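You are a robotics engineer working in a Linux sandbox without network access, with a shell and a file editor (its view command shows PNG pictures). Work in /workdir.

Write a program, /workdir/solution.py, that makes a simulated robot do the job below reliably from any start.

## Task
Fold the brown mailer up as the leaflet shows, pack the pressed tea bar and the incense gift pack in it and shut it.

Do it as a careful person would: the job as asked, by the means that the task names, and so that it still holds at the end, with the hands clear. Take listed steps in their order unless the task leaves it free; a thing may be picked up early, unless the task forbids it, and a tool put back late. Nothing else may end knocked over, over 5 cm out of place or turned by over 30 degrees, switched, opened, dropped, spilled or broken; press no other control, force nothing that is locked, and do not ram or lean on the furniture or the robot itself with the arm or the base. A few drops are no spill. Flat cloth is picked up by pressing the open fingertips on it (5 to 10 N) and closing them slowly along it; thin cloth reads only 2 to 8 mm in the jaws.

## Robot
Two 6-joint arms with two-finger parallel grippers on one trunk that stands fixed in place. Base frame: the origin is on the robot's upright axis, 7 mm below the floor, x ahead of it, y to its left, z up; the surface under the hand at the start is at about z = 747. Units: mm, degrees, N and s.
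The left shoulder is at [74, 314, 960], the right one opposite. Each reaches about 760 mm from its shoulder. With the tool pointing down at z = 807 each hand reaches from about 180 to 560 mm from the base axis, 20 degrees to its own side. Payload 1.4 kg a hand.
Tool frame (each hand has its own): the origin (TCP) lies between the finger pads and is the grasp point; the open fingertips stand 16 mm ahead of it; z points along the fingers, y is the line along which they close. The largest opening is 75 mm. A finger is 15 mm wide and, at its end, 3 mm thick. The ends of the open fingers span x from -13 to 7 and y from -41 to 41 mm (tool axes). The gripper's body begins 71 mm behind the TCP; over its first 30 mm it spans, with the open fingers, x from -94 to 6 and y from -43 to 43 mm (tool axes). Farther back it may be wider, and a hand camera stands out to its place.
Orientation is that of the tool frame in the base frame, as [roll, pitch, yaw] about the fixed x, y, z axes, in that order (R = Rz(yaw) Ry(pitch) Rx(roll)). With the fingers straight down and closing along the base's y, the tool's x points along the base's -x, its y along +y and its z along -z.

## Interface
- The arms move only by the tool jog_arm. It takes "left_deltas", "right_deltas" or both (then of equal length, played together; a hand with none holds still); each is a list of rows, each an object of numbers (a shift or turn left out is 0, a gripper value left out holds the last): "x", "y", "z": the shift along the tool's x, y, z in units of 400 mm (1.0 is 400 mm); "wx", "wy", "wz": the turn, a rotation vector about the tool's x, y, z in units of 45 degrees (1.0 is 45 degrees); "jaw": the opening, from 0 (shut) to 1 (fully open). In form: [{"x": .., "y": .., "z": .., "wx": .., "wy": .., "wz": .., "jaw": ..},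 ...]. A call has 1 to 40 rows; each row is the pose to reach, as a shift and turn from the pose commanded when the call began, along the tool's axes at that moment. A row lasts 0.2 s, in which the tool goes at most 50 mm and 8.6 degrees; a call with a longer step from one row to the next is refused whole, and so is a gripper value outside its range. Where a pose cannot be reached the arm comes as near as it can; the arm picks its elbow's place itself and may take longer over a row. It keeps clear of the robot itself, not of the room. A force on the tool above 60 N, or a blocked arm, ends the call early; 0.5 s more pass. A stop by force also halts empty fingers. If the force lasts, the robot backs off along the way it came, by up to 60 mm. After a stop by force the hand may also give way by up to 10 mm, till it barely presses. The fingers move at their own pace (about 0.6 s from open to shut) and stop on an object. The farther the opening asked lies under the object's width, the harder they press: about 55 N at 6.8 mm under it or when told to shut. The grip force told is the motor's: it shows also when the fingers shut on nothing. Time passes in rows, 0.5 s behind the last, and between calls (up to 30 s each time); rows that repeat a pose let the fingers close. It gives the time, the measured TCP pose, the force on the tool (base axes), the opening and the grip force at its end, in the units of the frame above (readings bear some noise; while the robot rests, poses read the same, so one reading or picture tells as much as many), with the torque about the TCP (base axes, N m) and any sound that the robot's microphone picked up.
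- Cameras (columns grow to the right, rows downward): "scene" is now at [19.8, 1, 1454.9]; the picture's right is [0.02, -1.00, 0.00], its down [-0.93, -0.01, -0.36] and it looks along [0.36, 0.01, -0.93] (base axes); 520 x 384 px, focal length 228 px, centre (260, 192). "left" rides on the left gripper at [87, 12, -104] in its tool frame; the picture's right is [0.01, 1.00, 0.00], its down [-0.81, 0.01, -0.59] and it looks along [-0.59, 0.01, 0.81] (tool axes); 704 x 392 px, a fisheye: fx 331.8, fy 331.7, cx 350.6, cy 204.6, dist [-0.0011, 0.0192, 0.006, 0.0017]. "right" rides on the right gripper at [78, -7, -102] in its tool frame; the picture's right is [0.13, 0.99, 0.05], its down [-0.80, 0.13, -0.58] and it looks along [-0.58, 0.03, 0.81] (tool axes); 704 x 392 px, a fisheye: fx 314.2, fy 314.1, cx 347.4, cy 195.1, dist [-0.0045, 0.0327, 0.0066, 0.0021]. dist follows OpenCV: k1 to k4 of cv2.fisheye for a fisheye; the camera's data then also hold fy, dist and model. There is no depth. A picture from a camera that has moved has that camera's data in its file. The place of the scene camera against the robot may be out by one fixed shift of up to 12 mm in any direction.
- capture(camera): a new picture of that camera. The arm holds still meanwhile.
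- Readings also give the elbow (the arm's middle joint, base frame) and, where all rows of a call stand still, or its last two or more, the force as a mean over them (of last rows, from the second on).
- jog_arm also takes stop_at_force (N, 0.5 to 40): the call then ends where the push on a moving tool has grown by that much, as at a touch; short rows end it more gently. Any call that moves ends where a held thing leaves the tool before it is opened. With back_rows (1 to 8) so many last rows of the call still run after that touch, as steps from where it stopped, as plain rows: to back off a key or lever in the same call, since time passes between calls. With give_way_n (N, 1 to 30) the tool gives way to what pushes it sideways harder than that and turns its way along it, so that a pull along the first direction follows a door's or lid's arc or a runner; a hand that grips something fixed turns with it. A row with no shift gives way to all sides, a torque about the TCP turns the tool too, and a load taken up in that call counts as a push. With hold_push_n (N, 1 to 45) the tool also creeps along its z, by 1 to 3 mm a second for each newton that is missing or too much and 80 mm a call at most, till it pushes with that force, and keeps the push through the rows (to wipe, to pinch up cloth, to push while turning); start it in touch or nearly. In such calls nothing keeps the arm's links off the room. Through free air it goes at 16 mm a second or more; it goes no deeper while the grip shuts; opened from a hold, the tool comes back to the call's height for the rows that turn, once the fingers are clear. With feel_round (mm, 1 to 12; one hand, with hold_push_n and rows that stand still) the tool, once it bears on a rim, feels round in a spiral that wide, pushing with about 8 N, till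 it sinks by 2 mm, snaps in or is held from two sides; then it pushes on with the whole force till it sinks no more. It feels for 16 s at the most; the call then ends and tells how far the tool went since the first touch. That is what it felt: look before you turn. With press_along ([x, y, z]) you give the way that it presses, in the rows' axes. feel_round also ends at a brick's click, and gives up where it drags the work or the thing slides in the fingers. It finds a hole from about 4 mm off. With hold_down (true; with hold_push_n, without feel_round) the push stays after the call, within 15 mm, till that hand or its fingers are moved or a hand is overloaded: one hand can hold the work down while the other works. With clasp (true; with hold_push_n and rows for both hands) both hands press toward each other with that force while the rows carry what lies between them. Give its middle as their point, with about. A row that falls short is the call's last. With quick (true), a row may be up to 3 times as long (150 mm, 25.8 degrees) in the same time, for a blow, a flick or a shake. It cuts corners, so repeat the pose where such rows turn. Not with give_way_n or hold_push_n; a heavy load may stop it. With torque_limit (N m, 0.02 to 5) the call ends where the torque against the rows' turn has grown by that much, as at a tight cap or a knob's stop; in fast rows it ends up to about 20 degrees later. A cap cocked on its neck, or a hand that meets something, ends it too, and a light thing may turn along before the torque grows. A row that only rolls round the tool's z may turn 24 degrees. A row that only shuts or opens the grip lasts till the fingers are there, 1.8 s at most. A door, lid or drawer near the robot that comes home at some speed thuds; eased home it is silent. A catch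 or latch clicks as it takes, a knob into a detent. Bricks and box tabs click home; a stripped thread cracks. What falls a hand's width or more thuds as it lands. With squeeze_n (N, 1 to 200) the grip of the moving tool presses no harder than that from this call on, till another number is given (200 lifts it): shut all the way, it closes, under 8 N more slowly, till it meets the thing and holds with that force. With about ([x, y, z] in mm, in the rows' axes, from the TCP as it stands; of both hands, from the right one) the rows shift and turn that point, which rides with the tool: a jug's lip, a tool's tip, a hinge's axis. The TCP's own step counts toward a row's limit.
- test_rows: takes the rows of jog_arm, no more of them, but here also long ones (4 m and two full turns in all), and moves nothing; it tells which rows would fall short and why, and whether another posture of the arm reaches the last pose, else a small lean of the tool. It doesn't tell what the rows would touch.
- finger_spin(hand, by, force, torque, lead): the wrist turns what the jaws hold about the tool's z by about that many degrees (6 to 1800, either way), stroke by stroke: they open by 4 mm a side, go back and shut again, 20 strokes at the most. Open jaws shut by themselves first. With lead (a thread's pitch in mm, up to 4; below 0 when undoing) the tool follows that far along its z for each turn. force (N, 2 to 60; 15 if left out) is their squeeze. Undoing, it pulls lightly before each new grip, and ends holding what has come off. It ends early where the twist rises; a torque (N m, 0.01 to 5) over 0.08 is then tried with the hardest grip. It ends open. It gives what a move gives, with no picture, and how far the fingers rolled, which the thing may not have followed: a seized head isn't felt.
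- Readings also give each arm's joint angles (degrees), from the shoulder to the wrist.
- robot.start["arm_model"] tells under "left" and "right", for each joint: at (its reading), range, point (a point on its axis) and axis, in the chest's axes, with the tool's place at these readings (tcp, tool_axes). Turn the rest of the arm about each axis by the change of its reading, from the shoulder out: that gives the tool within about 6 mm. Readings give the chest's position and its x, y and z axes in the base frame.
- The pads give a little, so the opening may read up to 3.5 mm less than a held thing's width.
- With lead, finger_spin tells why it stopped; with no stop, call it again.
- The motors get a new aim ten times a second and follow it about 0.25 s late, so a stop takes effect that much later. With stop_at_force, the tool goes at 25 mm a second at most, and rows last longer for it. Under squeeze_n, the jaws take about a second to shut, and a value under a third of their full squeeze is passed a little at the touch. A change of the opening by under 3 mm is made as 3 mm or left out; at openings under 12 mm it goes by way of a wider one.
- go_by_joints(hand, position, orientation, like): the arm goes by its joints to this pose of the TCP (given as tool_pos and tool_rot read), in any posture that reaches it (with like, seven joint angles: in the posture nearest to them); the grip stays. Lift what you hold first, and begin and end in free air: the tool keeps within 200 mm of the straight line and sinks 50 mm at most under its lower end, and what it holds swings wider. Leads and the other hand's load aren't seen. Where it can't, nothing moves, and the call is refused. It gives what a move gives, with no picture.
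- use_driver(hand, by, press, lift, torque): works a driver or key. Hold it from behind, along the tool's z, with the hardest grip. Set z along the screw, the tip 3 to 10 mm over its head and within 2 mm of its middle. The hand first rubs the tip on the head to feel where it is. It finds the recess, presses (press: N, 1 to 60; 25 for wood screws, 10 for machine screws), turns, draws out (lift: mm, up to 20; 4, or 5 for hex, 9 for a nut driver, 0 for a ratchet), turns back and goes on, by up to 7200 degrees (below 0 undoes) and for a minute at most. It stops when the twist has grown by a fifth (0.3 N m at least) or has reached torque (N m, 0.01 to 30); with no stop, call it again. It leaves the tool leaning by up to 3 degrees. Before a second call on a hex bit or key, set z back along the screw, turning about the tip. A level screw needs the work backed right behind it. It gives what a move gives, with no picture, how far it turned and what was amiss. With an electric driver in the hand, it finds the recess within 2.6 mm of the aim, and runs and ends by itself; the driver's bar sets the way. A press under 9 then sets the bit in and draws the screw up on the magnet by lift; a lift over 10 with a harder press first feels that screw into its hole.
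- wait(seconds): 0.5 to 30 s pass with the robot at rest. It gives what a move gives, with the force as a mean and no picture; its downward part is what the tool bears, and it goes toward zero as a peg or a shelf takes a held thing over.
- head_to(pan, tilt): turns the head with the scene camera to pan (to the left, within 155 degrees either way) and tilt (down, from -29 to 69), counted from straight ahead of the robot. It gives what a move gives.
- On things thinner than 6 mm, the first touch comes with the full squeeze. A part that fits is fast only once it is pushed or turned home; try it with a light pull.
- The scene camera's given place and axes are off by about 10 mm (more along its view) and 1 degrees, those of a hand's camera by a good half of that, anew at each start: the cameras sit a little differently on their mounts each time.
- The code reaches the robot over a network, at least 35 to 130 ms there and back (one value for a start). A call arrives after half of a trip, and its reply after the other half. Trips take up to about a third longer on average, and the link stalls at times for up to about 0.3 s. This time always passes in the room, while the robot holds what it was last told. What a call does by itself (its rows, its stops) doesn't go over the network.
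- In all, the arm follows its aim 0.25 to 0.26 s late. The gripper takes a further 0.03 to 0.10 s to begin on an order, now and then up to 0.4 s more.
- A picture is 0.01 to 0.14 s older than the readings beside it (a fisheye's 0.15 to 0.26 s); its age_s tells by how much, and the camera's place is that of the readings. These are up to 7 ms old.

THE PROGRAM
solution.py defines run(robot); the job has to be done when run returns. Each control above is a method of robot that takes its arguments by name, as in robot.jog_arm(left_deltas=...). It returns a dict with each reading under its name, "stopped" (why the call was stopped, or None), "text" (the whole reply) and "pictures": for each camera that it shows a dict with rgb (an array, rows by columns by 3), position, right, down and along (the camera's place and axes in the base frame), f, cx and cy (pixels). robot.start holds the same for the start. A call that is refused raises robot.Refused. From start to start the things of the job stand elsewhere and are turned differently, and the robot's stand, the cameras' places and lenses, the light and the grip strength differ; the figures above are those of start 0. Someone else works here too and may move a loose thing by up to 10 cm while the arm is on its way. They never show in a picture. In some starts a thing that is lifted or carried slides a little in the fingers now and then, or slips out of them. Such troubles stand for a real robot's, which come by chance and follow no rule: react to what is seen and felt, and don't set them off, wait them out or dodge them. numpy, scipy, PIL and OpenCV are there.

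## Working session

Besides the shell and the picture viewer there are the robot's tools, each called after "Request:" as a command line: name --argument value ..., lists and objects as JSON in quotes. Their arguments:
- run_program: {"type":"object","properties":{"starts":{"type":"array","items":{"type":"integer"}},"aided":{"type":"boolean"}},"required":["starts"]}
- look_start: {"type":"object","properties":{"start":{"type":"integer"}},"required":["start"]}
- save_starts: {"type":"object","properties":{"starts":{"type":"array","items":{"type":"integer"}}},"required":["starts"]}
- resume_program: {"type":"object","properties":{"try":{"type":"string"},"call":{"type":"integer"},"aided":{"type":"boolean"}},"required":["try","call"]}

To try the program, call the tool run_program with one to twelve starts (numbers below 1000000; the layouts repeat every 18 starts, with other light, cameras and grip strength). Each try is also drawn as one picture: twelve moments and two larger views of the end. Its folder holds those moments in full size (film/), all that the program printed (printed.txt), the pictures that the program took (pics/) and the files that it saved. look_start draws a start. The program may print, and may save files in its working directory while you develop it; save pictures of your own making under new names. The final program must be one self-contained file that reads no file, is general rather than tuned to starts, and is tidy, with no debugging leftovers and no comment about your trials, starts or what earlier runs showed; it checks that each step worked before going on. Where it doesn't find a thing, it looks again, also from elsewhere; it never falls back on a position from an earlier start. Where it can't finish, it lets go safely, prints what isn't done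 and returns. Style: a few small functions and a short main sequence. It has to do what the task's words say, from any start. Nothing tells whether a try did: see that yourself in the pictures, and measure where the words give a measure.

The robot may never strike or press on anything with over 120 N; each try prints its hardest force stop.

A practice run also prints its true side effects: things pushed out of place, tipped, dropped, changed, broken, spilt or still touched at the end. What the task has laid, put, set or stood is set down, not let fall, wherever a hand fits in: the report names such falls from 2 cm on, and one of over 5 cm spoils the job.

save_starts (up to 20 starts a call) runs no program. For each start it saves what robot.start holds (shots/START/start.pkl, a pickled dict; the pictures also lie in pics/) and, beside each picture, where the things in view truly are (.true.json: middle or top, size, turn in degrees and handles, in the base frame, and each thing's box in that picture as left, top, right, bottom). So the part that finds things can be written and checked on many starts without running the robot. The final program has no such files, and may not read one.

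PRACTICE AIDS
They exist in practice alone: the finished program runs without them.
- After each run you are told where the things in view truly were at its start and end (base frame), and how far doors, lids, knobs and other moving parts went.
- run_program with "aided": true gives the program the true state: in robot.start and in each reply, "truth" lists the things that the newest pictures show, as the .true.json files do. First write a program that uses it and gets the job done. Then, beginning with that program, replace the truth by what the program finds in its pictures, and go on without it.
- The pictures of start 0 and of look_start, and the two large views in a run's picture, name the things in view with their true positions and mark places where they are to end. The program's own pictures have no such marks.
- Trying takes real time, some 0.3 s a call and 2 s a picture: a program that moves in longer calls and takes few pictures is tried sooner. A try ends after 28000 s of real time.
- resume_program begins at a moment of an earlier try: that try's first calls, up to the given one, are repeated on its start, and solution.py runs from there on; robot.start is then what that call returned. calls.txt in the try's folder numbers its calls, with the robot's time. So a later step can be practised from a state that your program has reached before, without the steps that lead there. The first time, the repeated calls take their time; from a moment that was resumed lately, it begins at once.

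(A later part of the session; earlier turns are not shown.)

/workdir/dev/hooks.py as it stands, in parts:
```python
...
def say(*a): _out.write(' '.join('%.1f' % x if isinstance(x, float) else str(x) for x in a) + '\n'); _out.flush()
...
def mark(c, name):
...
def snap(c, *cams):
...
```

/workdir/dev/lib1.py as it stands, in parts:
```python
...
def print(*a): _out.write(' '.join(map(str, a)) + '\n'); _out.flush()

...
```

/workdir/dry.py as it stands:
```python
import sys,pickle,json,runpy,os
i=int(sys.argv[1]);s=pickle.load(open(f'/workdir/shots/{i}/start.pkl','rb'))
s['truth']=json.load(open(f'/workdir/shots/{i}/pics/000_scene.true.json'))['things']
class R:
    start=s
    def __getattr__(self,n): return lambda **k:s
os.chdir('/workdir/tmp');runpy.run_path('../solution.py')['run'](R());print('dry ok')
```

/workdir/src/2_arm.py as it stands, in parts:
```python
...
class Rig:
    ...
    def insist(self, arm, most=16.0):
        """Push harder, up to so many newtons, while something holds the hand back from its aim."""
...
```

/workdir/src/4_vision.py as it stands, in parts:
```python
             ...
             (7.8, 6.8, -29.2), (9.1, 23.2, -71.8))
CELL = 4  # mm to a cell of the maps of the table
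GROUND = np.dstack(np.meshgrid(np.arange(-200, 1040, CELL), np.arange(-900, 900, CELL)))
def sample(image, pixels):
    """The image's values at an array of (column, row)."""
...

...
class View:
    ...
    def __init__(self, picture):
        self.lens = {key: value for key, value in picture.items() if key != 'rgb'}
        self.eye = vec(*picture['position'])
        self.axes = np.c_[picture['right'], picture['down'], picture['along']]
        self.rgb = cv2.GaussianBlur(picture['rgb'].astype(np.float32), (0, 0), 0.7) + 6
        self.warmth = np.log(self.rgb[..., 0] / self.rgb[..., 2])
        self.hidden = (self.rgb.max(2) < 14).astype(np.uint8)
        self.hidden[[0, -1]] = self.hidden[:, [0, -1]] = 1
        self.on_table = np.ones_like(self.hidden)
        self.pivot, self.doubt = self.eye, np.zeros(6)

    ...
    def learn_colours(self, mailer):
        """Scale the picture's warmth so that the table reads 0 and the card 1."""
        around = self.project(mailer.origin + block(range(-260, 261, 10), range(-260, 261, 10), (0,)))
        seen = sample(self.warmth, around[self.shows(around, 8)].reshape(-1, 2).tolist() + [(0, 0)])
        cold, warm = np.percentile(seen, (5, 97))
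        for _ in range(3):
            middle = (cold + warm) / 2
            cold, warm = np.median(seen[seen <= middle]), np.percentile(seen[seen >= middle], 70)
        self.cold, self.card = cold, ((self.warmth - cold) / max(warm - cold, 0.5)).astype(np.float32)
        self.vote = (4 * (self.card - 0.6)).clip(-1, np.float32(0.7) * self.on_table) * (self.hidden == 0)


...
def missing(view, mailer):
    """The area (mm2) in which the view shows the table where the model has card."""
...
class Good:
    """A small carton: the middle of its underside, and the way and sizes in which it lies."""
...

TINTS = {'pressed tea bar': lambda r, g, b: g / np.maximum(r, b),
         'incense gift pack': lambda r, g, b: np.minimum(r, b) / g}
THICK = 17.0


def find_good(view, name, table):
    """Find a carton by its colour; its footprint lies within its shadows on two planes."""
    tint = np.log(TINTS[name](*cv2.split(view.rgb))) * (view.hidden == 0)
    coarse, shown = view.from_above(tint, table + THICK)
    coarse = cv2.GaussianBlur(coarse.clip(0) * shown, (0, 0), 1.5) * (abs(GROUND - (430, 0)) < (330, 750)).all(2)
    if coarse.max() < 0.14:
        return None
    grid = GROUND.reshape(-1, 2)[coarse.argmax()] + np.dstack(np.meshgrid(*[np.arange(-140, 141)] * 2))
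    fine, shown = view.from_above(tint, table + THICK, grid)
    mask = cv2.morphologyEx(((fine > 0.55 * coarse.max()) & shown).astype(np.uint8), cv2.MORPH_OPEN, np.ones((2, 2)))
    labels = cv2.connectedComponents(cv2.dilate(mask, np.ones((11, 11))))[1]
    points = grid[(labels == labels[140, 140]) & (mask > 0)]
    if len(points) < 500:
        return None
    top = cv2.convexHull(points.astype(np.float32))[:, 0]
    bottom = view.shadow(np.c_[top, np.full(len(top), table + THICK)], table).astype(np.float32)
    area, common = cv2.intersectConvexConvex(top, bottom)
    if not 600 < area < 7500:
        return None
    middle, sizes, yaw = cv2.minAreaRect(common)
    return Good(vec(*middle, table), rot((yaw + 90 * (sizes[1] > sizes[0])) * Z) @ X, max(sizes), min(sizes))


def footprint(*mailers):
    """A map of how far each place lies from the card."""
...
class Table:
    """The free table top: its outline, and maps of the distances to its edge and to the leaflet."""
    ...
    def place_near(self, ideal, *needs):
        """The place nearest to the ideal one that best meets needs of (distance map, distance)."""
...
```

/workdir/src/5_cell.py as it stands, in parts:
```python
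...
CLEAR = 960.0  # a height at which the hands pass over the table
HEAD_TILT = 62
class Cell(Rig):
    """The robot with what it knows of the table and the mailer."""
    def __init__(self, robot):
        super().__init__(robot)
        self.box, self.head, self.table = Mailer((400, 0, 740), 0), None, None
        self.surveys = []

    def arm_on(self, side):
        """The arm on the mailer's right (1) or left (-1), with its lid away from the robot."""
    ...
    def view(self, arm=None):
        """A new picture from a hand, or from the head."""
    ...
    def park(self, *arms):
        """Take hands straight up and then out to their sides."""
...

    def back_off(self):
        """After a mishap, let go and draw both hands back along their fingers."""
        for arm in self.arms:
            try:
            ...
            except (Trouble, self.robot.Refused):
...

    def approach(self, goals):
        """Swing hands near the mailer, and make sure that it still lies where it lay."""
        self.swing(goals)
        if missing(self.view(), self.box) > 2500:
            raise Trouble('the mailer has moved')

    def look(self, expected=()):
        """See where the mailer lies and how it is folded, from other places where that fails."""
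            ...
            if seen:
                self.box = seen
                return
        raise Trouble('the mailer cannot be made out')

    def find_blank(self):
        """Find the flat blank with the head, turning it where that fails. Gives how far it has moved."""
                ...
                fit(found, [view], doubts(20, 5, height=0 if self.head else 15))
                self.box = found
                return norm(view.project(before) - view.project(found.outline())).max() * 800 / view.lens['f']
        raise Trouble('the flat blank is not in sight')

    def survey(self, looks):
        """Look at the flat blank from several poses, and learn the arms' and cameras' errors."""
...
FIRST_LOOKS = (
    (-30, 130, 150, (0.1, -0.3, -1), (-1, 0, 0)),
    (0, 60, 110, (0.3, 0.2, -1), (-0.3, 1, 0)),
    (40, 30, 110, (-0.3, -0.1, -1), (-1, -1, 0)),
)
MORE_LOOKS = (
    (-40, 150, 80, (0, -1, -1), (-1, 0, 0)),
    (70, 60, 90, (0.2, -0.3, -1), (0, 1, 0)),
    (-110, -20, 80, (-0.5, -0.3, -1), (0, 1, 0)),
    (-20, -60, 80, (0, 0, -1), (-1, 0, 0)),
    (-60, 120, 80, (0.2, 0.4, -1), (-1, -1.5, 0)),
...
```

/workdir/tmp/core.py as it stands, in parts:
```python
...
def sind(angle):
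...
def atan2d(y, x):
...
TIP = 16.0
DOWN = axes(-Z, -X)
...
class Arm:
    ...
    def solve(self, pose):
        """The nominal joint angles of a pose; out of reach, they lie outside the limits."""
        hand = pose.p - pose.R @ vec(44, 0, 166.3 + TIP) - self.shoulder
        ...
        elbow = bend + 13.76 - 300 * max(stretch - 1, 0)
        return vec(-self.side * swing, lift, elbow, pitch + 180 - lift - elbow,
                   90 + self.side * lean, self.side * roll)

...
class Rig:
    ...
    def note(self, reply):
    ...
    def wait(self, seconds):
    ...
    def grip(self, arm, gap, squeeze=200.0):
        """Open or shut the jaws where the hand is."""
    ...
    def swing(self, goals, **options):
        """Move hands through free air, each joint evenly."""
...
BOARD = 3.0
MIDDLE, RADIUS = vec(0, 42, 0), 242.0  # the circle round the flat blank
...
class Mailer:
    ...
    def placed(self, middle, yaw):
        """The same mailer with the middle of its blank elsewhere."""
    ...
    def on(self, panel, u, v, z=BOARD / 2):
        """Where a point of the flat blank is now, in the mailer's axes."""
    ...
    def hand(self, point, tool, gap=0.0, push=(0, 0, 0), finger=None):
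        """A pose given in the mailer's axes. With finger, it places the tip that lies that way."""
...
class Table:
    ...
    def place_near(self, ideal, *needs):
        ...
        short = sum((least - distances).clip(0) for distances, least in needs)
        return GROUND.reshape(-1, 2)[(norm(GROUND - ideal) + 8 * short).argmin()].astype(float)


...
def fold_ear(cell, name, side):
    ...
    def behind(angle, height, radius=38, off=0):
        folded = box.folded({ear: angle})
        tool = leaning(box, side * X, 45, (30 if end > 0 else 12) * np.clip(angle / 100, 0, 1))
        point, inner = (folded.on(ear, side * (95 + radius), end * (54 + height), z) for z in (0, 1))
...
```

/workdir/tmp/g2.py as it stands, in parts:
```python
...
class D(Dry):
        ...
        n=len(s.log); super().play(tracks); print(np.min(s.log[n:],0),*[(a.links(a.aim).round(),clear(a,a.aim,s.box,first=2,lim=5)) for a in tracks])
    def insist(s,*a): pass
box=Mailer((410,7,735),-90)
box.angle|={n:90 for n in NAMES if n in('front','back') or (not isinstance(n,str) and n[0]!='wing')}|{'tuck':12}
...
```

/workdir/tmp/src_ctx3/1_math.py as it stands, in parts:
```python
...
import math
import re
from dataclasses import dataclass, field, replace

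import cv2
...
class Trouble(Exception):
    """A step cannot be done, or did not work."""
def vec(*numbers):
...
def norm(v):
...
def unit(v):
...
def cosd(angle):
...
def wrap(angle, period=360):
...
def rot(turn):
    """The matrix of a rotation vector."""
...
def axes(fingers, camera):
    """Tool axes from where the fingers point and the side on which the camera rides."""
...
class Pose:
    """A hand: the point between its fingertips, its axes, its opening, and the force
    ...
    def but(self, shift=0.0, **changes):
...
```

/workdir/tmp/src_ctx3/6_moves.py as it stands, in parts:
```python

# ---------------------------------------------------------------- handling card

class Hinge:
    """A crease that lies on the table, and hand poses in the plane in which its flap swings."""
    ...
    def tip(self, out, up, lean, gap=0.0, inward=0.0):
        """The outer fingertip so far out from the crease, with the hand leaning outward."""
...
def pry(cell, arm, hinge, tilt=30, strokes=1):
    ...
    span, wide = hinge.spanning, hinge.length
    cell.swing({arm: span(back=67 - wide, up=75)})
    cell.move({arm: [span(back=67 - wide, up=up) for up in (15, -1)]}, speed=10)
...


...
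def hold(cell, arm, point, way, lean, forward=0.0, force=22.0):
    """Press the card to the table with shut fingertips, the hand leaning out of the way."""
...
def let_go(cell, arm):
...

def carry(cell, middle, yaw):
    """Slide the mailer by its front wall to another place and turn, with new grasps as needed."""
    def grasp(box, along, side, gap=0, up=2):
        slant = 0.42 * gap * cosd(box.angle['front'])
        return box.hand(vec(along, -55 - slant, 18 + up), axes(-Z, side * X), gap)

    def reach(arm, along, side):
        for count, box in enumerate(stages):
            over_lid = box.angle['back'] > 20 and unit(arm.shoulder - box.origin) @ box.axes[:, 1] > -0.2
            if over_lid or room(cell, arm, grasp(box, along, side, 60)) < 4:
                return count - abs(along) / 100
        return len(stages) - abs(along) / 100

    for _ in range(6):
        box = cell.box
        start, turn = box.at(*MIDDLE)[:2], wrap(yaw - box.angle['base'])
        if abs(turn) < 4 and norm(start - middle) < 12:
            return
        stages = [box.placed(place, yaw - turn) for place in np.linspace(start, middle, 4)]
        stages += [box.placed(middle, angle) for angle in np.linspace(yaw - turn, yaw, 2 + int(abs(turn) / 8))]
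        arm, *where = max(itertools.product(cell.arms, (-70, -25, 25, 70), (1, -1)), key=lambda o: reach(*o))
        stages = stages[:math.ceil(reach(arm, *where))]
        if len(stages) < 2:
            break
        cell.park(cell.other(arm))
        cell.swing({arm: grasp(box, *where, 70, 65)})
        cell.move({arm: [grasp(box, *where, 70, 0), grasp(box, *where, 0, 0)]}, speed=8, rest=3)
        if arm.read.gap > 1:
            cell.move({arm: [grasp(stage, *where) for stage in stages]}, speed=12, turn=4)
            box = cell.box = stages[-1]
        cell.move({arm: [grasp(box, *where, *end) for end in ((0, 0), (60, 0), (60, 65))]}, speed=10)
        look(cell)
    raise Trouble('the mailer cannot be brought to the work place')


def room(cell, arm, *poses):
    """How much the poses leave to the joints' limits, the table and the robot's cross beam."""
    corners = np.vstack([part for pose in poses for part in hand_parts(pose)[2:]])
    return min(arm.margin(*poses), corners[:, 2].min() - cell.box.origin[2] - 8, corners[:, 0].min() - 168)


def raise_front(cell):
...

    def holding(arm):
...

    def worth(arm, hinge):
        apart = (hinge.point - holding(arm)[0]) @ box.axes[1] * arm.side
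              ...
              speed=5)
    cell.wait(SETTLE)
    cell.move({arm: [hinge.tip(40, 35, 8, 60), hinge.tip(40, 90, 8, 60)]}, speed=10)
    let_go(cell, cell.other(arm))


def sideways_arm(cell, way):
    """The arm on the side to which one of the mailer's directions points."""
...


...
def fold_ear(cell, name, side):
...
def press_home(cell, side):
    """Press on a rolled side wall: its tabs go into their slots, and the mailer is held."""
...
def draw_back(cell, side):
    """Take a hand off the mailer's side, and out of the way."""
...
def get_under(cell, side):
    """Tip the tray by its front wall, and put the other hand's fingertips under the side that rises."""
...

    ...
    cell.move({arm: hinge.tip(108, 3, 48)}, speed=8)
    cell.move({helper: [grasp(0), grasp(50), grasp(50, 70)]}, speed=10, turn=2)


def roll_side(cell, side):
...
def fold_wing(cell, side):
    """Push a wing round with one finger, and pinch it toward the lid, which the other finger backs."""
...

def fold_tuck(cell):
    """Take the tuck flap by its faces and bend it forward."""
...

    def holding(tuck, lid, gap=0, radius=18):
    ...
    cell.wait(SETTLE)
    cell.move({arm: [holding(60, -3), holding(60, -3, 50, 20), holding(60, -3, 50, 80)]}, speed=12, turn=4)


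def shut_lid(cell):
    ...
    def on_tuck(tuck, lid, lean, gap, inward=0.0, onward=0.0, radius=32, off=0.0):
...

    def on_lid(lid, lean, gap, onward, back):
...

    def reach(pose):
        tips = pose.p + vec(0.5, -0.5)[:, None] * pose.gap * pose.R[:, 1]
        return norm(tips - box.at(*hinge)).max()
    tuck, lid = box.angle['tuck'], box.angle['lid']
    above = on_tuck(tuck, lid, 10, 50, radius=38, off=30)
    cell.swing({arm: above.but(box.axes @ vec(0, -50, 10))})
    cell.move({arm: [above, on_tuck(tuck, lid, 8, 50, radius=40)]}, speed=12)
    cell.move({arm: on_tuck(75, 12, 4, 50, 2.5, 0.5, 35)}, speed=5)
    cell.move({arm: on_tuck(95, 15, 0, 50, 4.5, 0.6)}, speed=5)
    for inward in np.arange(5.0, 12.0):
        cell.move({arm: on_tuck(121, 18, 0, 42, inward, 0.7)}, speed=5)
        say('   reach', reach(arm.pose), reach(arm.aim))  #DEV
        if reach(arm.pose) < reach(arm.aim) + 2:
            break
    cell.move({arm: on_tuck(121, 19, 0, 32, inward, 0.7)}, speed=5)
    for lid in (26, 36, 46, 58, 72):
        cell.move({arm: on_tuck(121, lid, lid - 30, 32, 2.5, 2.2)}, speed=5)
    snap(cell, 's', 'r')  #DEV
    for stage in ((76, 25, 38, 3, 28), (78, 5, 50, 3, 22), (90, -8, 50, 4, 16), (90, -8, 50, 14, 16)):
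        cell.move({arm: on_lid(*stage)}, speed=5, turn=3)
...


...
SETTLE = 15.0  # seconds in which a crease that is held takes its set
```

```bash
cd /workdir && cp -r src tmp/src_ctx4 && python3 - <<'E'
import re
def sub(f,a,b,n=1):
    s=open(f).read(); assert s.count(a)>=1,(f,a); 
    if n==1: assert s.count(a)==1,(f,a,s.count(a))
    open(f,'w').write(s.replace(a,b))
V='src/4_vision.py'; C='src/5_cell.py'; M='src/6_moves.py'
sub(V,"""TINTS = {'pressed tea bar': lambda r, g, b: g / np.maximum(r, b),
         'incense gift pack': lambda r, g, b: np.minimum(r, b) / g}
THICK = 17.0


""","")
sub(V,"CELL = 4 ","""TEA, INCENSE = 'pressed tea bar', 'incense gift pack'
THICK = 17.0  # of either carton
CELL = 4 """)
sub(V,"""        self.warmth = np.log(self.rgb[..., 0] / self.rgb[..., 2])
""","""        red, green, blue = cv2.split(np.log(self.rgb))
        self.warmth = red - blue
        self.tint = {TEA: green - np.maximum(red, blue), INCENSE: np.minimum(red, blue) - green}
""")
sub(V,"tint = np.log(TINTS[name](*cv2.split(view.rgb))) * (view.hidden == 0)","tint = view.tint[name] * (view.hidden == 0)")
sub(V,"""        self.vote = (4""","""        self.card[np.maximum(*self.tint.values()) > 0.14] = 0.6
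        self.vote = (4""")
sub(C,"""        self.surveys = []
""","""        self.surveys, self.untouched = [], False
        self.turning_place = self.work_place = None
""")
sub(C,'''        """Swing hands near the mailer, and make sure that it still lies where it lay."""
        self.swing(goals)
        if missing(self.view(), self.box) > 2500:
            raise Trouble('the mailer has moved')
''','''        """Swing hands near the mailer, and make sure that it still lies as it was last seen."""
        self.swing(goals)
        check, self.untouched = self.untouched, False
        if check and missing(self.view(), self.box) > 2500:
            raise Trouble('the mailer has moved')
''')
sub(C,"                self.box = seen\n","                self.box, self.untouched = seen, True\n")
sub(C,"                self.box = found\n","                self.box, self.untouched = found, True\n")
s=open(M).read()
s=s.replace('cell.swing(','cell.approach(')
a=s.index('def carry(');b=s.index('def room(')
s=s[:a]+'''def carry(cell, middle, yaw):
    """Slide the mailer by its front wall to another place and turn, with new grasps as needed."""
    def grasp(box, along, side, gap=0, up=2):
        slant = 0.42 * gap * cosd(box.angle['front'])
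        return box.hand(vec(along, -55 - slant, 18 + up), axes(-Z, side * X), gap)

    def reach(arm, along, side):
        for count, box in enumerate(stages):
            over_lid = box.angle['back'] > 20 and unit(arm.shoulder - box.origin) @ box.axes[:, 1] > -0.2
            if over_lid or room(cell, arm, grasp(box, along, side, 60)) < 4:
                return count - abs(along) / 100
        return len(stages) - abs(along) / 100

    for _ in range(7):
        box = cell.box
        if abs(wrap(yaw - box.angle['base'])) < 7 and norm(box.placed(middle, yaw).origin - box.origin) < 18:
            return
        stages = way_to(box, cell.turning_place, middle, yaw)
        arm, *where = max(itertools.product(cell.arms, (-70, -25, 25, 70), (1, -1)), key=lambda o: reach(*o))
        stages = stages[:math.ceil(reach(arm, *where))]
        say('carry', arm.name, where, len(stages))  #DEV
        if len(stages) < 2:
            break
        with cell.mishaps():
            cell.park(cell.other(arm))
            cell.approach({arm: grasp(box, *where, 70, 65)})
            cell.move({arm: [grasp(box, *where, 70, 0), grasp(box, *where, 0, 0)]}, speed=8, rest=3)
            if arm.read.gap > 1:
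                cell.move({arm: [grasp(stage, *where) for stage in stages]}, speed=12, turn=4)
                box = cell.box = stages[-1]
            cell.move({arm: [grasp(box, *where, *end) for end in ((0, 0), (60, 0), (60, 65))]}, speed=10)
        cell.look()
    raise Trouble('the mailer cannot be brought to the work place')


def way_to(box, turning_place, middle, yaw):
    """The mailer at stages of its way; it makes any large turn at the turning place."""
    start, turn = box.at(*MIDDLE)[:2], wrap(yaw - box.angle['base'])
    corners = [(*start, yaw - turn), (*middle, yaw)]
    if abs(turn) > 20:
        corners[1:1] = (*turning_place, yaw - turn), (*turning_place, yaw)
    stages = [box]
    for a, b in zip(vec(*corners), corners[1:]):
        count = 2 + int(abs((b - a) / (40, 40, 8)).max())
        stages += [box.placed(stage, stage[2]) for stage in np.linspace(a, b, count)[1:]]
    return stages


'''+s[b:]
a=s.index('    def reach(pose):');b=s.index("    snap(cell, 's', 'r')")
s=s[:a].rstrip()+'''
    tuck, lid = box.angle['tuck'], box.angle['lid']
    if lid < 70:
        lid = max(lid - 22, 0)
        above = on_tuck(tuck, box.angle['lid'], 10 + lid, 50, radius=38, off=30)
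        cell.approach({arm: above.but(box.axes @ vec(0, -50, 10))})
        cell.move({arm: [above, on_tuck(tuck, box.angle['lid'], 8 + lid, 50, radius=40)]}, speed=12)
        for stage in ((75, lid + 12, lid + 4, 50, 2.5, 0.5, 35), (95, lid + 15, lid, 50, 4.5, 0.6),
                      (130, lid + 15, lid, 42, 5.5, 0.7, 37), (132, lid + 16, lid, 31, 5, 0.7, 38)):
            cell.move({arm: on_tuck(*stage)}, speed=5)
        for angle in np.linspace(lid + 26, 70, 5):
            cell.move({arm: on_tuck(136, angle, max(angle - 30, lid), 31, 2.5, 3.2, 39)}, speed=5)
    else:
        cell.approach({arm: on_lid(lid, 25, 38, 0, 28).but(50 * Z)})
'''+s[b:]
s=s.replace("(90, -8, 50, 4, 16), (90, -8, 50, 14, 16)","(90, -5, 50, 4, 16), (90, -5, 50, 14, 16)")
a=s.index('\n\nNIP = ');tail=s[a:];s=s[:a]
s=s.replace("handling card\n\nclass","handling card\n"+tail[1:]+"\n\nclass")
open(M,'w').write(s)
sub(C,'''    def back_off(self):
        """After a mishap, let go and draw both hands back along their fingers."""
''','''    @contextmanager
    def mishaps(self):
        """Where something goes wrong within, give the move up and back off."""
        try:
            yield
        except (Trouble, self.robot.Refused) as mishap:
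            say('MISHAP', mishap)  #DEV
            print('Backing off:', mishap)
            self.back_off()

    def back_off(self):
        """Let go and draw both hands back along their fingers."""
''')
sub('src/1_math.py',"import re\n","import re\nfrom contextlib import contextmanager\n")
open('src/7_goods.py','w').write('''

# ---------------------------------------------------------------- handling the cartons

GENTLY = 12.0  # the squeeze on a carton


def see_good(cell, name):
    """Find a carton with the head, or else with the hands' cameras from several places."""
    cell.park()
    good = find_good(cell.view(), name, cell.box.origin[2])
    for x, y, camera in ((300, 400, -X), (360, 400, -Y), (400, 200, -X), (340, 250, Y)):
        if good:
            break
        flips = {arm: vec(1, arm.side, 1) for arm in cell.arms}
        cell.swing({arm: Pose(flip * (x, y, CLEAR - 40), axes(-Z, flip * camera)) for arm, flip in flips.items()}, rest=1)
        seen = [find_good(cell.view(arm), name, cell.box.origin[2]) for arm in (None, *cell.arms)]
        good = max(filter(None, seen), key=lambda each: each.length * each.width, default=None)
    if not good:
        raise Trouble(f'the {name} is not in sight')
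    return good


def taking(good, lean, offset=0.0):
    """The open hand astride a carton, with its camera toward the carton's way."""
    tool = rot(lean * np.cross(Z, good.way)) @ axes(-Z, good.way)
    return Pose(good.middle - offset * good.way + (5 + abs(lean) / 10) * Z, tool)


def pick(cell, name, leans, offset=0.0):
    """Take a carton by its sides and lift it a little. Gives the arm and the lean of its hand."""
    good = see_good(cell, name)

    def worth(arm, way, lean):
        pose = taking(replace(good, way=way), lean, offset)
        return min(room(cell, arm, pose, pose.but(70 * Z)), 8) - abs(lean) / 20 + arm.side * pose.p[1] / 100 - way[0] / 2
    arm, way, lean = max(itertools.product(cell.arms, (good.way, -good.way), leans), key=lambda o: worth(*o))
    good = replace(good, way=way)
    say('pick', name, arm.name, good, lean, room(cell, arm, taking(good, lean, offset)))  #DEV
    cell.swing({arm: taking(good, lean, offset).but(110 * Z)})
    for _ in range(4):
        cell.move({arm: taking(good, lean, offset).but(70 * Z)}, rest=1)
        before, good = good, find_good(cell.view(arm), name, good.middle[2])
        say('   closer', good)  #DEV
        if not good:
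            raise Trouble(f'the {name} is not where it was')
        good = replace(good, way=good.way * np.sign(good.way @ before.way))
        if norm(good.middle - before.middle) < 6:
            break
    pose = taking(good, lean, offset)
    cell.move({arm: [pose.but(35 * Z), pose]}, speed=10)
    cell.grip(arm, 0, GENTLY)
    cell.move({arm: arm.aim.but(22 * Z)}, speed=10)
    still_held(arm, name)
    return arm, lean


def still_held(arm, name):
    say('   gap', arm.read.gap)  #DEV
    if not 25 < arm.read.gap < 60:
        raise Trouble(f'the {name} is not in the hand')


def set_down(cell, arm, name, path):
    """Lower a carton along a path, open the fingers a little and go back the same way."""
    still_held(arm, name)
    cell.move({arm: [pose.but(gap=0) for pose in path]}, speed=10)
    still_held(arm, name)
    gap = arm.read.gap + 8
    cell.move({arm: arm.aim.but(Z, gap=gap)}, speed=30, rest=3, squeeze_n=200)
    cell.move({arm: [pose.but(gap=gap) for pose in path[-2::-1]]}, speed=12)


def move_aside(cell, name, *needs):
    """Lay a carton where it is out of the way and easy to take again."""
    arm, lean = pick(cell, name, (0, 15, -15, 30, -30))
    table = cell.table
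    place = table.place_near((390, 410 * arm.side), (table.to_edge, 80), (table.to_leaflet, 130), *needs)
    poses = [taking(Good(vec(*place, cell.box.origin[2]), rot(turn * Z) @ -X, 0, 0), lean) for turn in (0, 45, -45, 90, -90)]
    pose = max(poses, key=lambda each: min(room(cell, arm, each, each.but(50 * Z)), 6))
    say('aside', pose.p, pose.R[:, 0])  #DEV
    cell.swing({arm: pose.but(25 * Z, gap=0)})
    set_down(cell, arm, name, [pose.but(25 * Z), pose.but(-Z)])


def lay_in(cell, name, path, forward):
    """Lay a carton across the tray, along a path of (v, z)."""
    box = cell.box
    arm, _ = pick(cell, name, (0,), 18)
    side = -arm.side

    def at(u, v, z):
        return box.hand(vec(side * u, v, z), rot(forward * X) @ axes(-Z, side * X))
    cell.swing({arm: at(210, path[0][0], 35)})
    still_held(arm, name)
    cell.move({arm: [at(200, *path[0]), at(-30, *path[0])]}, speed=20)
    set_down(cell, arm, name, [at(-30, *point) for point in path])
    cell.move({arm: arm.aim.but(box.axes @ vec(side * 200, -20, 20))})
''')
open('src/8_job.py','w').write('''

# ---------------------------------------------------------------- the job

TRIES = 4
AWAY = -90  # the mailer's yaw with its lid away from the robot


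def get_ready(cell):
    """Find the blank, calibrate on it, and choose where to turn it and where to work on it."""
    cell.note(cell.robot.head_to(pan=0, tilt=HEAD_TILT))
    cell.park()
    cell.find_blank()
    cell.survey(FIRST_LOOKS + MORE_LOOKS)
    table = cell.table = Table(cell.view(), cell.box)
    cell.turning_place = table.place_near((385, 0), (table.to_edge, 125), (table.to_leaflet, RADIUS + 22))
    cell.work_place = table.place_near((400, 0), (table.to_edge, 105), (table.to_leaflet, 205)) + (MIDDLE[1], 0)
    say('places', cell.turning_place, cell.work_place)  #DEV


def make_room(cell):
    """Move the cartons aside if they lie where the blank or the hands will pass."""
    box, sideways = cell.box, cell.box.placed(cell.turning_place, 180 * round(cell.box.angle['base'] / 180))
    busy = footprint(*way_to(box, cell.turning_place, cell.turning_place, sideways.angle['base']),
                     *way_to(sideways, cell.turning_place, cell.work_place, AWAY))
    for name, other in ((TEA, INCENSE), (INCENSE, TEA)):
        for _ in range(TRIES):
            good = see_good(cell, name)
            easy = max(room(cell, arm, taking(replace(good, way=way), 0, 18).but(up * Z) )
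                       for arm in cell.arms for way in (good.way, -good.way) for up in (0,)) > 12
            say('good', name, good, easy, sample(busy, (good.middle[:2] - GROUND[0, 0]) / CELL))  #DEV
            if easy and sample(busy, (good.middle[:2] - GROUND[0, 0]) / CELL) > 110:
                break
            with cell.mishaps():
                move_aside(cell, name, (busy, 135), (norm(GROUND - see_good(cell, other).middle[:2]), 150))
        else:
            raise Trouble(f'the {name} cannot be moved aside')
    cell.park()
    cell.look()


def fold(cell, move, expected, yaw=None, slack=12):
    """Make a move until the creases are seen to stand about as expected."""
    for attempt in range(TRIES):
        if yaw is not None:
            carry(cell, cell.work_place if yaw == AWAY else cell.turning_place, yaw)
        with cell.mishaps():
            move(cell)
        cell.look(expected)
        if all(cell.box.angle[name] > angle - slack - 3 * attempt for name, angle in expected.items()):
            return
    raise Trouble('the card does not stay folded')


def fold_front_and_back(cell):
    sideways = 180 * round(cell.box.angle['base'] / 180)
    fold(cell, raise_front, {'front': 66}, slack=16)
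    mark(cell, 'front')  #DEV
    fold(cell, overfold_front, {'front': 82}, sideways)
    mark(cell, 'side')  #DEV
    fold(cell, raise_back, {'back': 60}, sideways, slack=16)
    fold(cell, overfold_back, {'front': 86, 'back': 79}, sideways, slack=7)
    mark(cell, 'back')  #DEV


def fold_ears(cell):
    def move(cell):
        hold(cell, cell.arm_on(-side), vec(-35 * side, -28, BOARD), -side * X, 20, 16)
        for name in ('back ear', 'front ear'):
            if cell.box.angle[name, side] < 76:
                fold_ear(cell, name, side)
        let_go(cell, cell.arm_on(-side))
    for side in (1, -1):
        fold(cell, move, {('back ear', side): 86, ('front ear', side): 86}, AWAY)
    mark(cell, 'ears')  #DEV


def close_sides(cell):
    for side, holder in ((1, press_ears), (-1, press_home)):
        parts = [(name, side) for name in ('outer', 'top', 'inner')]
        for _ in range(TRIES + 1):
            carry(cell, cell.work_place, AWAY)
            clicks = cell.clicks
            with cell.mishaps():
                if cell.box.on(parts[2], side * 221, 0)[2] < 12 and cell.box.angle[parts[0]] < 45:
                    get_under(cell, side)
                holder(cell, -side)
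                if sum(cell.box.angle[part] for part in parts) < 235:
                    roll_side(cell, side)
                    draw_back(cell, side)
                press_home(cell, side)
                draw_back(cell, side)
                draw_back(cell, -side)
            cell.look(dict.fromkeys(parts + ['front', 'back'], 90))
            if cell.clicks > clicks and cell.box.angle[parts[0]] > 82:
                break
        else:
            raise Trouble('the tabs of a side wall do not go into their slots')
        mark(cell, 'side%d' % side)  #DEV


def pack(cell, name):
    path, forward = {TEA: (((-2, 98), (24, 17)), 18), INCENSE: (((-24, 90), (-24, 60), (-18, 11)), -4)}[name]
    for _ in range(TRIES):
        with cell.mishaps():
            lay_in(cell, name, path, forward)
        cell.look()
        place = (see_good(cell, name).middle - cell.box.origin) @ cell.box.axes
        say('packed at', place)  #DEV
        if abs(place[0]) < 60 and abs(place[1]) < 45:
            mark(cell, name[:3])  #DEV
            return
    raise Trouble(f'the {name} is not in the mailer')


def fold_wings_and_tuck(cell):
    def wing(cell):
        press_home(cell, -side)
        fold_wing(cell, side)
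        draw_back(cell, -side)
    for side in (1, -1):
        fold(cell, wing, {('wing', side): 85}, AWAY)
    mark(cell, 'wings')  #DEV
    fold(cell, fold_tuck, {'tuck': 54}, AWAY, slack=20)
    mark(cell, 'tuck')  #DEV


STEPS = (
    ('find the blank', get_ready),
    ('make room for it', make_room),
    ('fold up the front and back walls', fold_front_and_back),
    ('fold in the ears', fold_ears),
    ('roll the side walls over them', close_sides),
    (f'pack the {TEA}', lambda cell: pack(cell, TEA)),
    (f'pack the {INCENSE}', lambda cell: pack(cell, INCENSE)),
    ('fold the wings and the tuck flap', fold_wings_and_tuck),
    ('shut the lid', lambda cell: fold(cell, shut_lid, {'lid': 91, 'tuck': 88}, AWAY, slack=6)),
)


def run(robot):
    cell = Cell(robot)
    for done, (_, step) in enumerate(STEPS):
        try:
            step(cell)
        except (Trouble, robot.Refused) as trouble:
            print(f'Stopped: {trouble}. Not done:', '; '.join(name for name, _ in STEPS[done:]))
            cell.back_off()
            break
    with cell.mishaps():
        cell.park()
''')
sub(M,"""    cell.move({helper: [grasp(0), grasp(50), grasp(50, 70)]}, speed=10, turn=2)
""","""    cell.move({helper: [grasp(0), grasp(50), grasp(50, 70)]}, speed=10, turn=2)
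    cell.move({helper: helper.aim.but(box.axes @ vec(-140 * side, 0, 30))})
""")
sub(M,"""    cell.approach({arm: holding(70, 0, 70, 90)})
""","""    hold_ledge(cell)
    cell.approach({arm: holding(70, 0, 70, 90)})
""")
sub(M,"""holding(60, -3, 50, 80)]}, speed=12, turn=4)
""","""holding(60, -3, 50, 80)]}, speed=12, turn=4)
    draw_back(cell, -1)
""")
sub(M,"""def fold_tuck(cell):""",'''def hold_ledge(cell):
    """Hold the tray down by the top of its left wall, clear of the lid's way."""
    hold(cell, cell.left, vec(-95, -5, 62), -X, 42, 0, 26)


def fold_tuck(cell):''')
sub(M,"""    if lid < 70:
""","""    hold_ledge(cell)
    if lid < 70:
""")
sub(M,"""    cell.wait(SETTLE)
    let_go(cell, arm)
""","""    cell.wait(SETTLE)
    let_go(cell, arm)
    draw_back(cell, -1)
""")
E
sed -n '/^def shut_lid/,$p' src/6_moves.py; cat runs/047*/out.txt | head; cat runs/043*/out.txt | tail -32
```

```text
def shut_lid(cell):
    """Bend the tuck flap under, take it and the lid between the fingers, swing them in, and press."""
    box, arm, along = cell.box, cell.right, -15
    hinge = box.on('lid', along, 113)

    def fork(point, finger, lean, gap, inward, onward):
        radial = unit(hinge - point)
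        return box.hand(point + 2 * Z, rot(lean * X) @ rot(22 * Y) @ axes(-Z, X), gap,
                        inward * radial + onward * np.cross(radial, X), finger * Y)

    def on_tuck(tuck, lid, lean, gap, inward=0.0, onward=0.0, radius=32, off=0.0):
        point = box.folded({'tuck': tuck, 'lid': lid}).on('tuck', along, 217.6 + radius, -off)
        return fork(point, -1, lean, gap, inward, onward)

    def on_lid(lid, lean, gap, onward, back):
        return fork(box.folded({'lid': lid}).on('lid', along, 217.6 - back, 0), 1, lean, gap, 0, onward)
    tuck, lid = box.angle['tuck'], box.angle['lid']
    hold_ledge(cell)
    if lid < 70:
        lid = max(lid - 22, 0)
        above = on_tuck(tuck, box.angle['lid'], 10 + lid, 50, radius=38, off=30)
        cell.approach({arm: above.but(box.axes @ vec(0, -50, 10))})
        cell.move({arm: [above, on_tuck(tuck, box.angle['lid'], 8 + lid, 50, radius=40)]}, speed=12)
        for stage in ((75, lid + 12, lid + 4, 50, 2.5, 0.5, 35), (95, lid + 15, lid, 50, 4.5, 0.6),
                      (130, lid + 15, lid, 42, 5.5, 0.7, 37), (132, lid + 16, lid, 31, 5, 0.7, 38)):
            cell.move({arm: on_tuck(*stage)}, speed=5)
        for angle in np.linspace(lid + 26, 70, 5):
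            cell.move({arm: on_tuck(136, angle, max(angle - 30, lid), 31, 2.5, 3.2, 39)}, speed=5)
    else:
        cell.approach({arm: on_lid(lid, 25, 38, 0, 28).but(50 * Z)})
    snap(cell, 's', 'r')  #DEV
    for stage in ((76, 25, 38, 3, 28), (78, 5, 50, 3, 22), (90, -5, 50, 4, 16), (90, -5, 50, 14, 16)):
        cell.move({arm: on_lid(*stage)}, speed=5, turn=3)
    cell.wait(SETTLE)
    let_go(cell, arm)
    draw_back(cell, -1)
374 r[ -0.1  17.6 227. ] F[ 2 -3 -1] g38.4/0 | Lt=95 Lo=90 Li=85 Lw=85 Tk=54 F=90 B=89 Rw=86 Rt=91 Ri=88 Rfe=90 M(417, 1, 735, -91, 0)
375 r[ -0.3  50.7 191.6] F[ 0 -1  1] g38.4/0 | Rbe=90
376 r[ -0.2  19.3 169.9] F[-2  5  4] g38.2/0 | Tk=70 Lid=15 B=91
377 r[ -0.4  12.2 165. ] F[1 0 3] g38.2/0 | Tk=72 Lid=19 Ro=90
378 r[ -0.3 -10.7 141.3] F[-1  1  4] g38.4/0 | Lw=87 Tk=76 Lid=34
379 r[ -0.2  -5.7 145.2] F[ 1 -2  2] g38.4/1 | Lw=85 Lid=31
380 r[  0.3  -2.4 147.2] F[ 2 -4  4] g38.4/1 | Lid=29
381 r[  0.2  -1.5 139. ] F[ 2 -4  6] g38.6/2 | Tk=91 Lid=30
382 r[  0.4  -1.6 136.2] F[ 0 -5  5] g38.6/2 | Tk=95 Lid=31
383 r[  0.6   0.7 135.8] F[ 2 -6  5] g38.6/2 | Tk=98
366 r[ 22.1  53.6 169.3] F[ 0 -3  2] g2.2/59 | Tk=70 Lid=-3 B=88
367 r[ 22.2  58.7 163.3] F[ 2 -3  2] g2.2/58 | Tk=92 Lid=-5 B=87
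368 | 
369 r[ 20.6  -6.8 208.2] F[-1  1  0] g50.4/0 | Tk=54 B=89 Lid=-0
  pic 7 s
  pic 8 l
372 | 
MARK tuck 372 t 924.4 | true F=90 B=89 Tk=54 Rfe=90 Rbe=90 Ro=90 Rt=91 Ri=88 Rw=86 Lfe=90 Lbe=90 Lo=90 Lt=95 Li=85 Lw=85
373 r[  4.7  28.1 237.1] F[ 2 -4 -2] g74.9/0 | M(417, 1, 735, -91, 0)
374 r[  5.4  78.4 227.4] F[ 3 -5 -3] g74.9/0 | 
375 r[  5.1  62.7 200.9] F[-1  2  0] g74.9/0 | Tk=55 Lid=1
376 r[  3.   16.  172.3] F[-1  1  2] g74.9/0 | Tk=75 Lid=15 B=91
377 r[  3.8   7.3 147.2] F[ 2 -2  3] g74.9/0 | Tk=91 Lid=22
378 r[  3.9  17.8 134.3] F[ 0 -2  4] g74.9/0 | Tk=113 Lid=21
379 r[  6.9  39.  116.4] F[ 2 -4  0] g74.9/0 | Lid=6 Tk=59
380 r[  5.   36.7 104. ] F[1 0 2] g74.9/0 | Tk=69 B=91
381 r[ 5.1 33.1 94.7] F[3 0 3] g74.9/0 | Lid=7 Tk=78
382 r[ 5.2 37.6 94.4] F[1 0 5] g74.9/0 | Tk=81
  pic 9 s
  pic 10 r
385 r[ 4.9 -0.3 87.3] F[-2  4  5] g74.9/0 | Lid=21 Tk=66 B=91
386 r[ 2.6  2.  86.3] F[1 3 6] g74.9/0 | Lid=24 Tk=65
387 r[  0.6 -27.6  85. ] F[1 6 2] g74.9/0 | Lid=27 Li=84 Tk=60 M(393, 5, 735, -103, 0)
388 r[  1.1 -29.7  82.8] F[ 1  5 10] g74.9/0 | 
389 r[  0.4 -29.9  81.3] F[ 1  5 13] g74.9/0 | 
390 | Lid=28
391 r[  8.3 -61.7 145.2] F[ 1  1 -2] g74.9/0 | Tk=50 Lid=19 M(374, 7, 736, -113, 0)
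  pic 11 s
  pic 12 l
394 | M(373, 7, 735, -113, 0)
  pic 13 r
END 395 | true F=90 B=91 Lid=19 Tk=50 Rfe=90 Rbe=90 Ro=90 Rt=91 Ri=88 Rw=86 Lfe=90 Lbe=90 Lo=90 Lt=95 Li=84 Lw=85
```

```bash
cd /workdir && cat > tmp/ed.py <<'E'
V='src/4_vision.py'; C='src/5_cell.py'; M='src/6_moves.py'; G='src/7_goods.py'; J='src/8_job.py'; A='src/2_arm.py'; B='src/3_mailer.py'; H='dev/hooks.py'
def sub(f,a,b,n=1):
    s=open(f).read(); assert s.count(a)>=1,(f,a)
    if n==1: assert s.count(a)==1,(f,a,s.count(a))
    open(f,'w').write(s.replace(a,b))
def between(f,a,b,new):
    s=open(f).read(); i=s.index(a); j=s.index(b,i+1) if b else len(s)
    open(f,'w').write(s[:i]+new+s[j:])
E
python3 - <<'E'
import sys; sys.path.insert(0,'tmp')
from ed import *
between(M,"    def worth(arm, hinge):","def sideways_arm",'''    def worth(arm, hinge, lean):
        apart = (hinge.point - holding(arm)[0]) @ box.axes[1] * arm.side
        poses = hinge.tip(66, 0, lean / 2, 75), hinge.tip(56, 0, lean, 70), hinge.tip(-25, 34, lean, 35)
        return min(room(cell, arm, *poses), 8) + min(apart, 70) / 3 + lean / 8
    arm, hinge, lean = max([(*option, lean) for option in options for lean in (0, 8)], key=lambda o: worth(*o))
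    say('push', arm.name, hinge.point, hinge.upright[:, 0], lean)  #DEV
    low = 4 - lean / 3
    cell.park(cell.other(arm))
    cell.approach({arm: hinge.tip(66, 75, lean / 2, 75)})
    hold(cell, cell.other(arm), *holding(arm))
    cell.move({arm: hinge.tip(66, low, lean / 2, 75)}, speed=10)
    cell.move({arm: [hinge.tip(out, up, lean, gap, force) for out, up, gap, force in
                     ((56, low, 70, 4), (50, 15, 45, 5), (32, 28, 35, 4), (3, 38, 35, 5), (-14, 36, 35, 6))]}, speed=5)
    cell.wait(SETTLE)
    cell.move({arm: [hinge.tip(40, up, lean, 60) for up in (35, 90)]}, speed=10)
    let_go(cell, cell.other(arm))


''')
sub('tmp/dry.py',"    def insist(s,*a): pass","    def insist(s,*a): pass\n    def back_off(s): raise Trouble('mishap')")
E
./mk full && time python3 tmp/dry.py "range(18)"
```

```text
LAYOUT 0
    places [352. -28.] [442.   0.]
   look/look {'arms': 8}
   raise_front/pry {'beam': 0}
   raise_front {'beam': 4}
   blank {'leaflet': -1}
   carry {'beam': 4}
   fold_ear {'leaflet': -7}
LAYOUT 1
    places [360.   0.] [442.   0.]
   blank {'leaflet': -2}
LAYOUT 2
    places [384.   0.] [442.   0.]
    MISHAP the right hand cannot reach [400.  23. 875.]
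Backing off: the right hand cannot reach [400.  23. 875.]
  TROUBLE fold up the front and back walls mishap
   raise_front/pry {'margin': 3, 'arms': 11}
   raise_front/park {'margin': -32, 'cmd': 0}
LAYOUT 3
    places [376.   0.] [442.   0.]
   raise_front/pry {'beam': 0, 'arms': 7}
   raise_front/park {'arms': 9}
   raise_front {'beam': 0}
   carry {'margin': -5, 'beam': 3}
   carry/look/look {'margin': -1}
   fold_ear {'leaflet': 17}
LAYOUT 4
    places [384.   0.] [442.   0.]
   raise_front/pry {'arms': 9}
LAYOUT 5
    places [384.   0.] [442.   0.]
LAYOUT 6
    places [368.   4.] [442.   0.]
    MISHAP the right hand cannot reach [503. -39. 845.]
Backing off: the right hand cannot reach [503. -39. 845.]
  TROUBLE fold up the front and back walls mishap
   raise_front/pry {'margin': -8, 'cmd': 0}
   raise_front/park {'margin': -29}
LAYOUT 7
    places [384.   0.] [442.   0.]
   see_good/park {'margin': 2}
LAYOUT 8
    places [348. -48.] [414. -44.]
   see_good/park {'margin': 1}
   raise_front/pry {'arms': 4}
   raise_front/park {'arms': 5}
   hold {'beam': 0}
   let_go {'beam': 0}
   press_ears {'margin': 3}
   draw_back {'margin': 1}
   press_home {'margin': 1}
   lay_in {'margin': -2}
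   lay_in/set_down/set_down {'margin': -2}
   wing/press_home {'margin': 1}
   wing/fold_wing {'margin': 2}
   wing/draw_back {'margin': 1}
LAYOUT 9
    places [384.   0.] [442.   0.]
    MISHAP the right hand cannot reach [378.  22. 900.]
Backing off: the right hand cannot reach [378.  22. 900.]
  TROUBLE fold up the front and back walls mishap
   move_aside/pick {'margin': 1, 'wall': -108}
   move_aside {'wall': -76}
   raise_front/park {'margin': -6}
LAYOUT 10
    places [384.   0.] [442.   0.]
LAYOUT 11
    places [424.   0.] [446.   0.]
    MISHAP the right hand cannot reach [ 614. -383.  856.]
Backing off: the right hand cannot reach [ 614. -383.  856.]
  TROUBLE make room for it mishap
   move_aside/pick {'margin': -4, 'cmd': 0}
LAYOUT 12Traceback (most recent call last):
  File "/workdir/tmp/dry.py", line 82, in <module>
    for k in eval(sys.argv[1]): job(k)
                                ~~~^^^
  File "/workdir/tmp/dry.py", line 70, in job
    try: c.survey(FIRST_LOOKS+MORE_LOOKS)
         ~~~~~~~~^^^^^^^^^^^^^^^^^^^^^^^^
  File "/workdir/tmp/core.py", line 949, in survey
    self.park(arm)
    ~~~~~~~~~^^^^^
  File "/workdir/tmp/core.py", line 879, in park
    self.move({arm: arm.aim.but(Z * max(CLEAR - 60 - arm.aim.p[2], 0)) for arm in arms})
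    ~~~~~~~~~^^^^^^^^^^^^^^^^^^^^^^^^^^^^^^^^^^^^^^^^^^^^^^^^^^^^^^^^^^^^^^^^^^^^^^^^^^^
  File "/workdir/tmp/core.py", line 285, in move
    self.play(tracks, **options)
    ~~~~~~~~~^^^^^^^^^^^^^^^^^^^
  File "/workdir/tmp/dry.py", line 37, in play
    o=a.order(q,np.zeros(6),aim); H=pts(hand_parts(o)); s.put(name,'beam',norm(np.maximum(np.maximum(vec(0,-420,830)-H,H-vec(170,420,890)),0)).min())
  File "/workdir/tmp/core.py", line 192, in order
    raise Trouble(f'the {self.name} hand cannot reach {aim.p.round()}')
core.Trouble: the left hand cannot reach [337. -49. 876.]

real	0m49.158s
user	0m49.235s
sys	0m0.180s
```

```bash
cd /workdir && python3 - <<'E'
import sys; sys.path.insert(0,'tmp')
from ed import *
between(A,'''        """The nominal joint angles of a pose;''',"        return vec(-self.side * swing",'''        """The nominal joint angles of a pose; one that is too far away is drawn in level."""
        hand = pose.p - pose.R @ vec(44, 0, 166.3 + TIP) - self.shoulder
        swing = atan2d(hand[1], hand[0])
        rest = Rotation.from_matrix(rot(-swing * Z) @ pose.R @ DOWN.T)
        pitch, lean, roll = rest.as_euler('YXZ', degrees=True)
        out, up = norm(hand[:2]) - 20 + 74 * sind(pitch), hand[2] + 74 * cosd(pitch)
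        upper, fore = 264.0, 252.24
        out = min(out, math.sqrt(514 ** 2 - up ** 2))
        bend = math.degrees(math.acos((out ** 2 + up ** 2 - upper ** 2 - fore ** 2) / (2 * upper * fore)))
        lift = atan2d(out, up) - atan2d(fore * sind(bend), upper + fore * cosd(bend))
        elbow = bend + 13.76
''')
sub(V,"norm(GROUND - ideal) + 8 * short","norm(GROUND - ideal) + 3 * short")
sub(J,"table.place_near((400, 0), (table.to_edge, 105), (table.to_leaflet, 205))","table.place_near((396, 0), (table.to_edge, 105), (table.to_leaflet, 190))")
sub(M,"(30 if end > 0 else 12) * np.clip(angle / 100, 0, 1))","np.interp(angle, (0, 100), (14, 30) if end > 0 else (0, 12)))")
sub('tmp/dry.py',"        d=s.log.setdefault(name,{}); d[key]=min(d.get(key,999),val)","        d=s.log.setdefault(name,{}); d[key]=min(d.get(key,(999,)),(val,s.info))")
sub('tmp/dry.py',"                s.put(name,'margin',","                s.info=f'{a.name[0]}{P[a].p.round().astype(int)} f{norm(aim.push[:3]):.0f} {names[1]}'\n                s.put(name,'margin',")
sub('tmp/dry.py',"bad={k:round(v) for k,v in d.items() if v<LIM[k]}","bad=' '.join(f'{k}:{v:.0f}({i})' for k,(v,i) in d.items() if v<LIM[k])")
E
./mk full && time python3 tmp/dry.py "range(18)"; grep -h -i "meet" runs/*/out.txt | cut -c1-330 | head
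```

```text
LAYOUT 0
    places [348.  -8.] [438.   0.]
   look/look arms:8(r[329   7 830] f0 swing)
   raise_front/pry beam:0(l[242  92 748] f25 move)
   raise_front beam:4(l[243  92 808] f0 move)
   blank leaflet:-1(r[ 356 -217  897] f0 swing)
16 r [ 30 -87  66] e[-3.7  8.4 -9.4] F[0 0 0] g30.5 | F=1 M[397  37 735] -87 t0 right hand out of reach, approached as far as the arm can: row 4 (row 4: the arm would meet the other arm; short by 4.0 mm and 1.0 degrees)
24 r [ 30 -68  64] e[ -3.5 -15.9 -18.8] F[-1  0 -1] g30.5 | F=1 M[397  36 735] -87 t0 right hand out of reach, approached as far as the arm can: row 2 (row 2: the arm would meet the other arm; short by 4.0 mm and 0.0 degrees)
25 r [ 30 -45  70] e[ -3.4 -38.2 -24.9] F[ 0  0 -1] g30.5 | F=1 M[397  36 735] -87 t0 right hand out of reach, approached as far as the arm can: row 1 (row 1: the arm would meet the other arm; short by 8.0 mm and 1.0 degrees)
26 r [ 27 -99  33] e[-5.4 83.3 25. ] F[ 0 -1  0] g30.0 |  M[413  37 735] -80 t0 right hand out of reach, approached as far as the arm can: row 2 (row 2: the arm would meet the other arm; short by 4.0 mm and 0.0 degrees)
31 r [  73 -114   20] e[ -8.  -23.4  10.4] F[1 0 1] g0.0 |  M[413  37 735] -80 t0 right hand out of reach, approached as far as the arm can: row 7 (row 7: the arm would meet the robot's body; short by 7.0 mm and 5.0 degrees)
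281 l[-198.   -40.9   -0.2] F[ 5  3 20] g74.4/0 |  left hand out of reach, approached as far as the arm can: row 5 (row 5: the arm would meet the robot's body; short by 7.0 mm and 1.0 degrees)Traceback (most recent call last):
  File "/workdir/tmp/dry.py", line 83, in <module>
    for k in eval(sys.argv[1]): job(k)
                                ~~~^^^
  File "/workdir/tmp/dry.py", line 79, in job
    bad=' '.join(f'{k}:{v:.0f}({i})' for k,(v,i) in d.items() if v<LIM[k])
  File "/workdir/tmp/dry.py", line 79, in <genexpr>
    bad=' '.join(f'{k}:{v:.0f}({i})' for k,(v,i) in d.items() if v<LIM[k])
                                           ^^^^^
ValueError: not enough values to unpack (expected 2, got 1)

real	0m6.590s
user	0m6.654s
sys	0m0.097s
```

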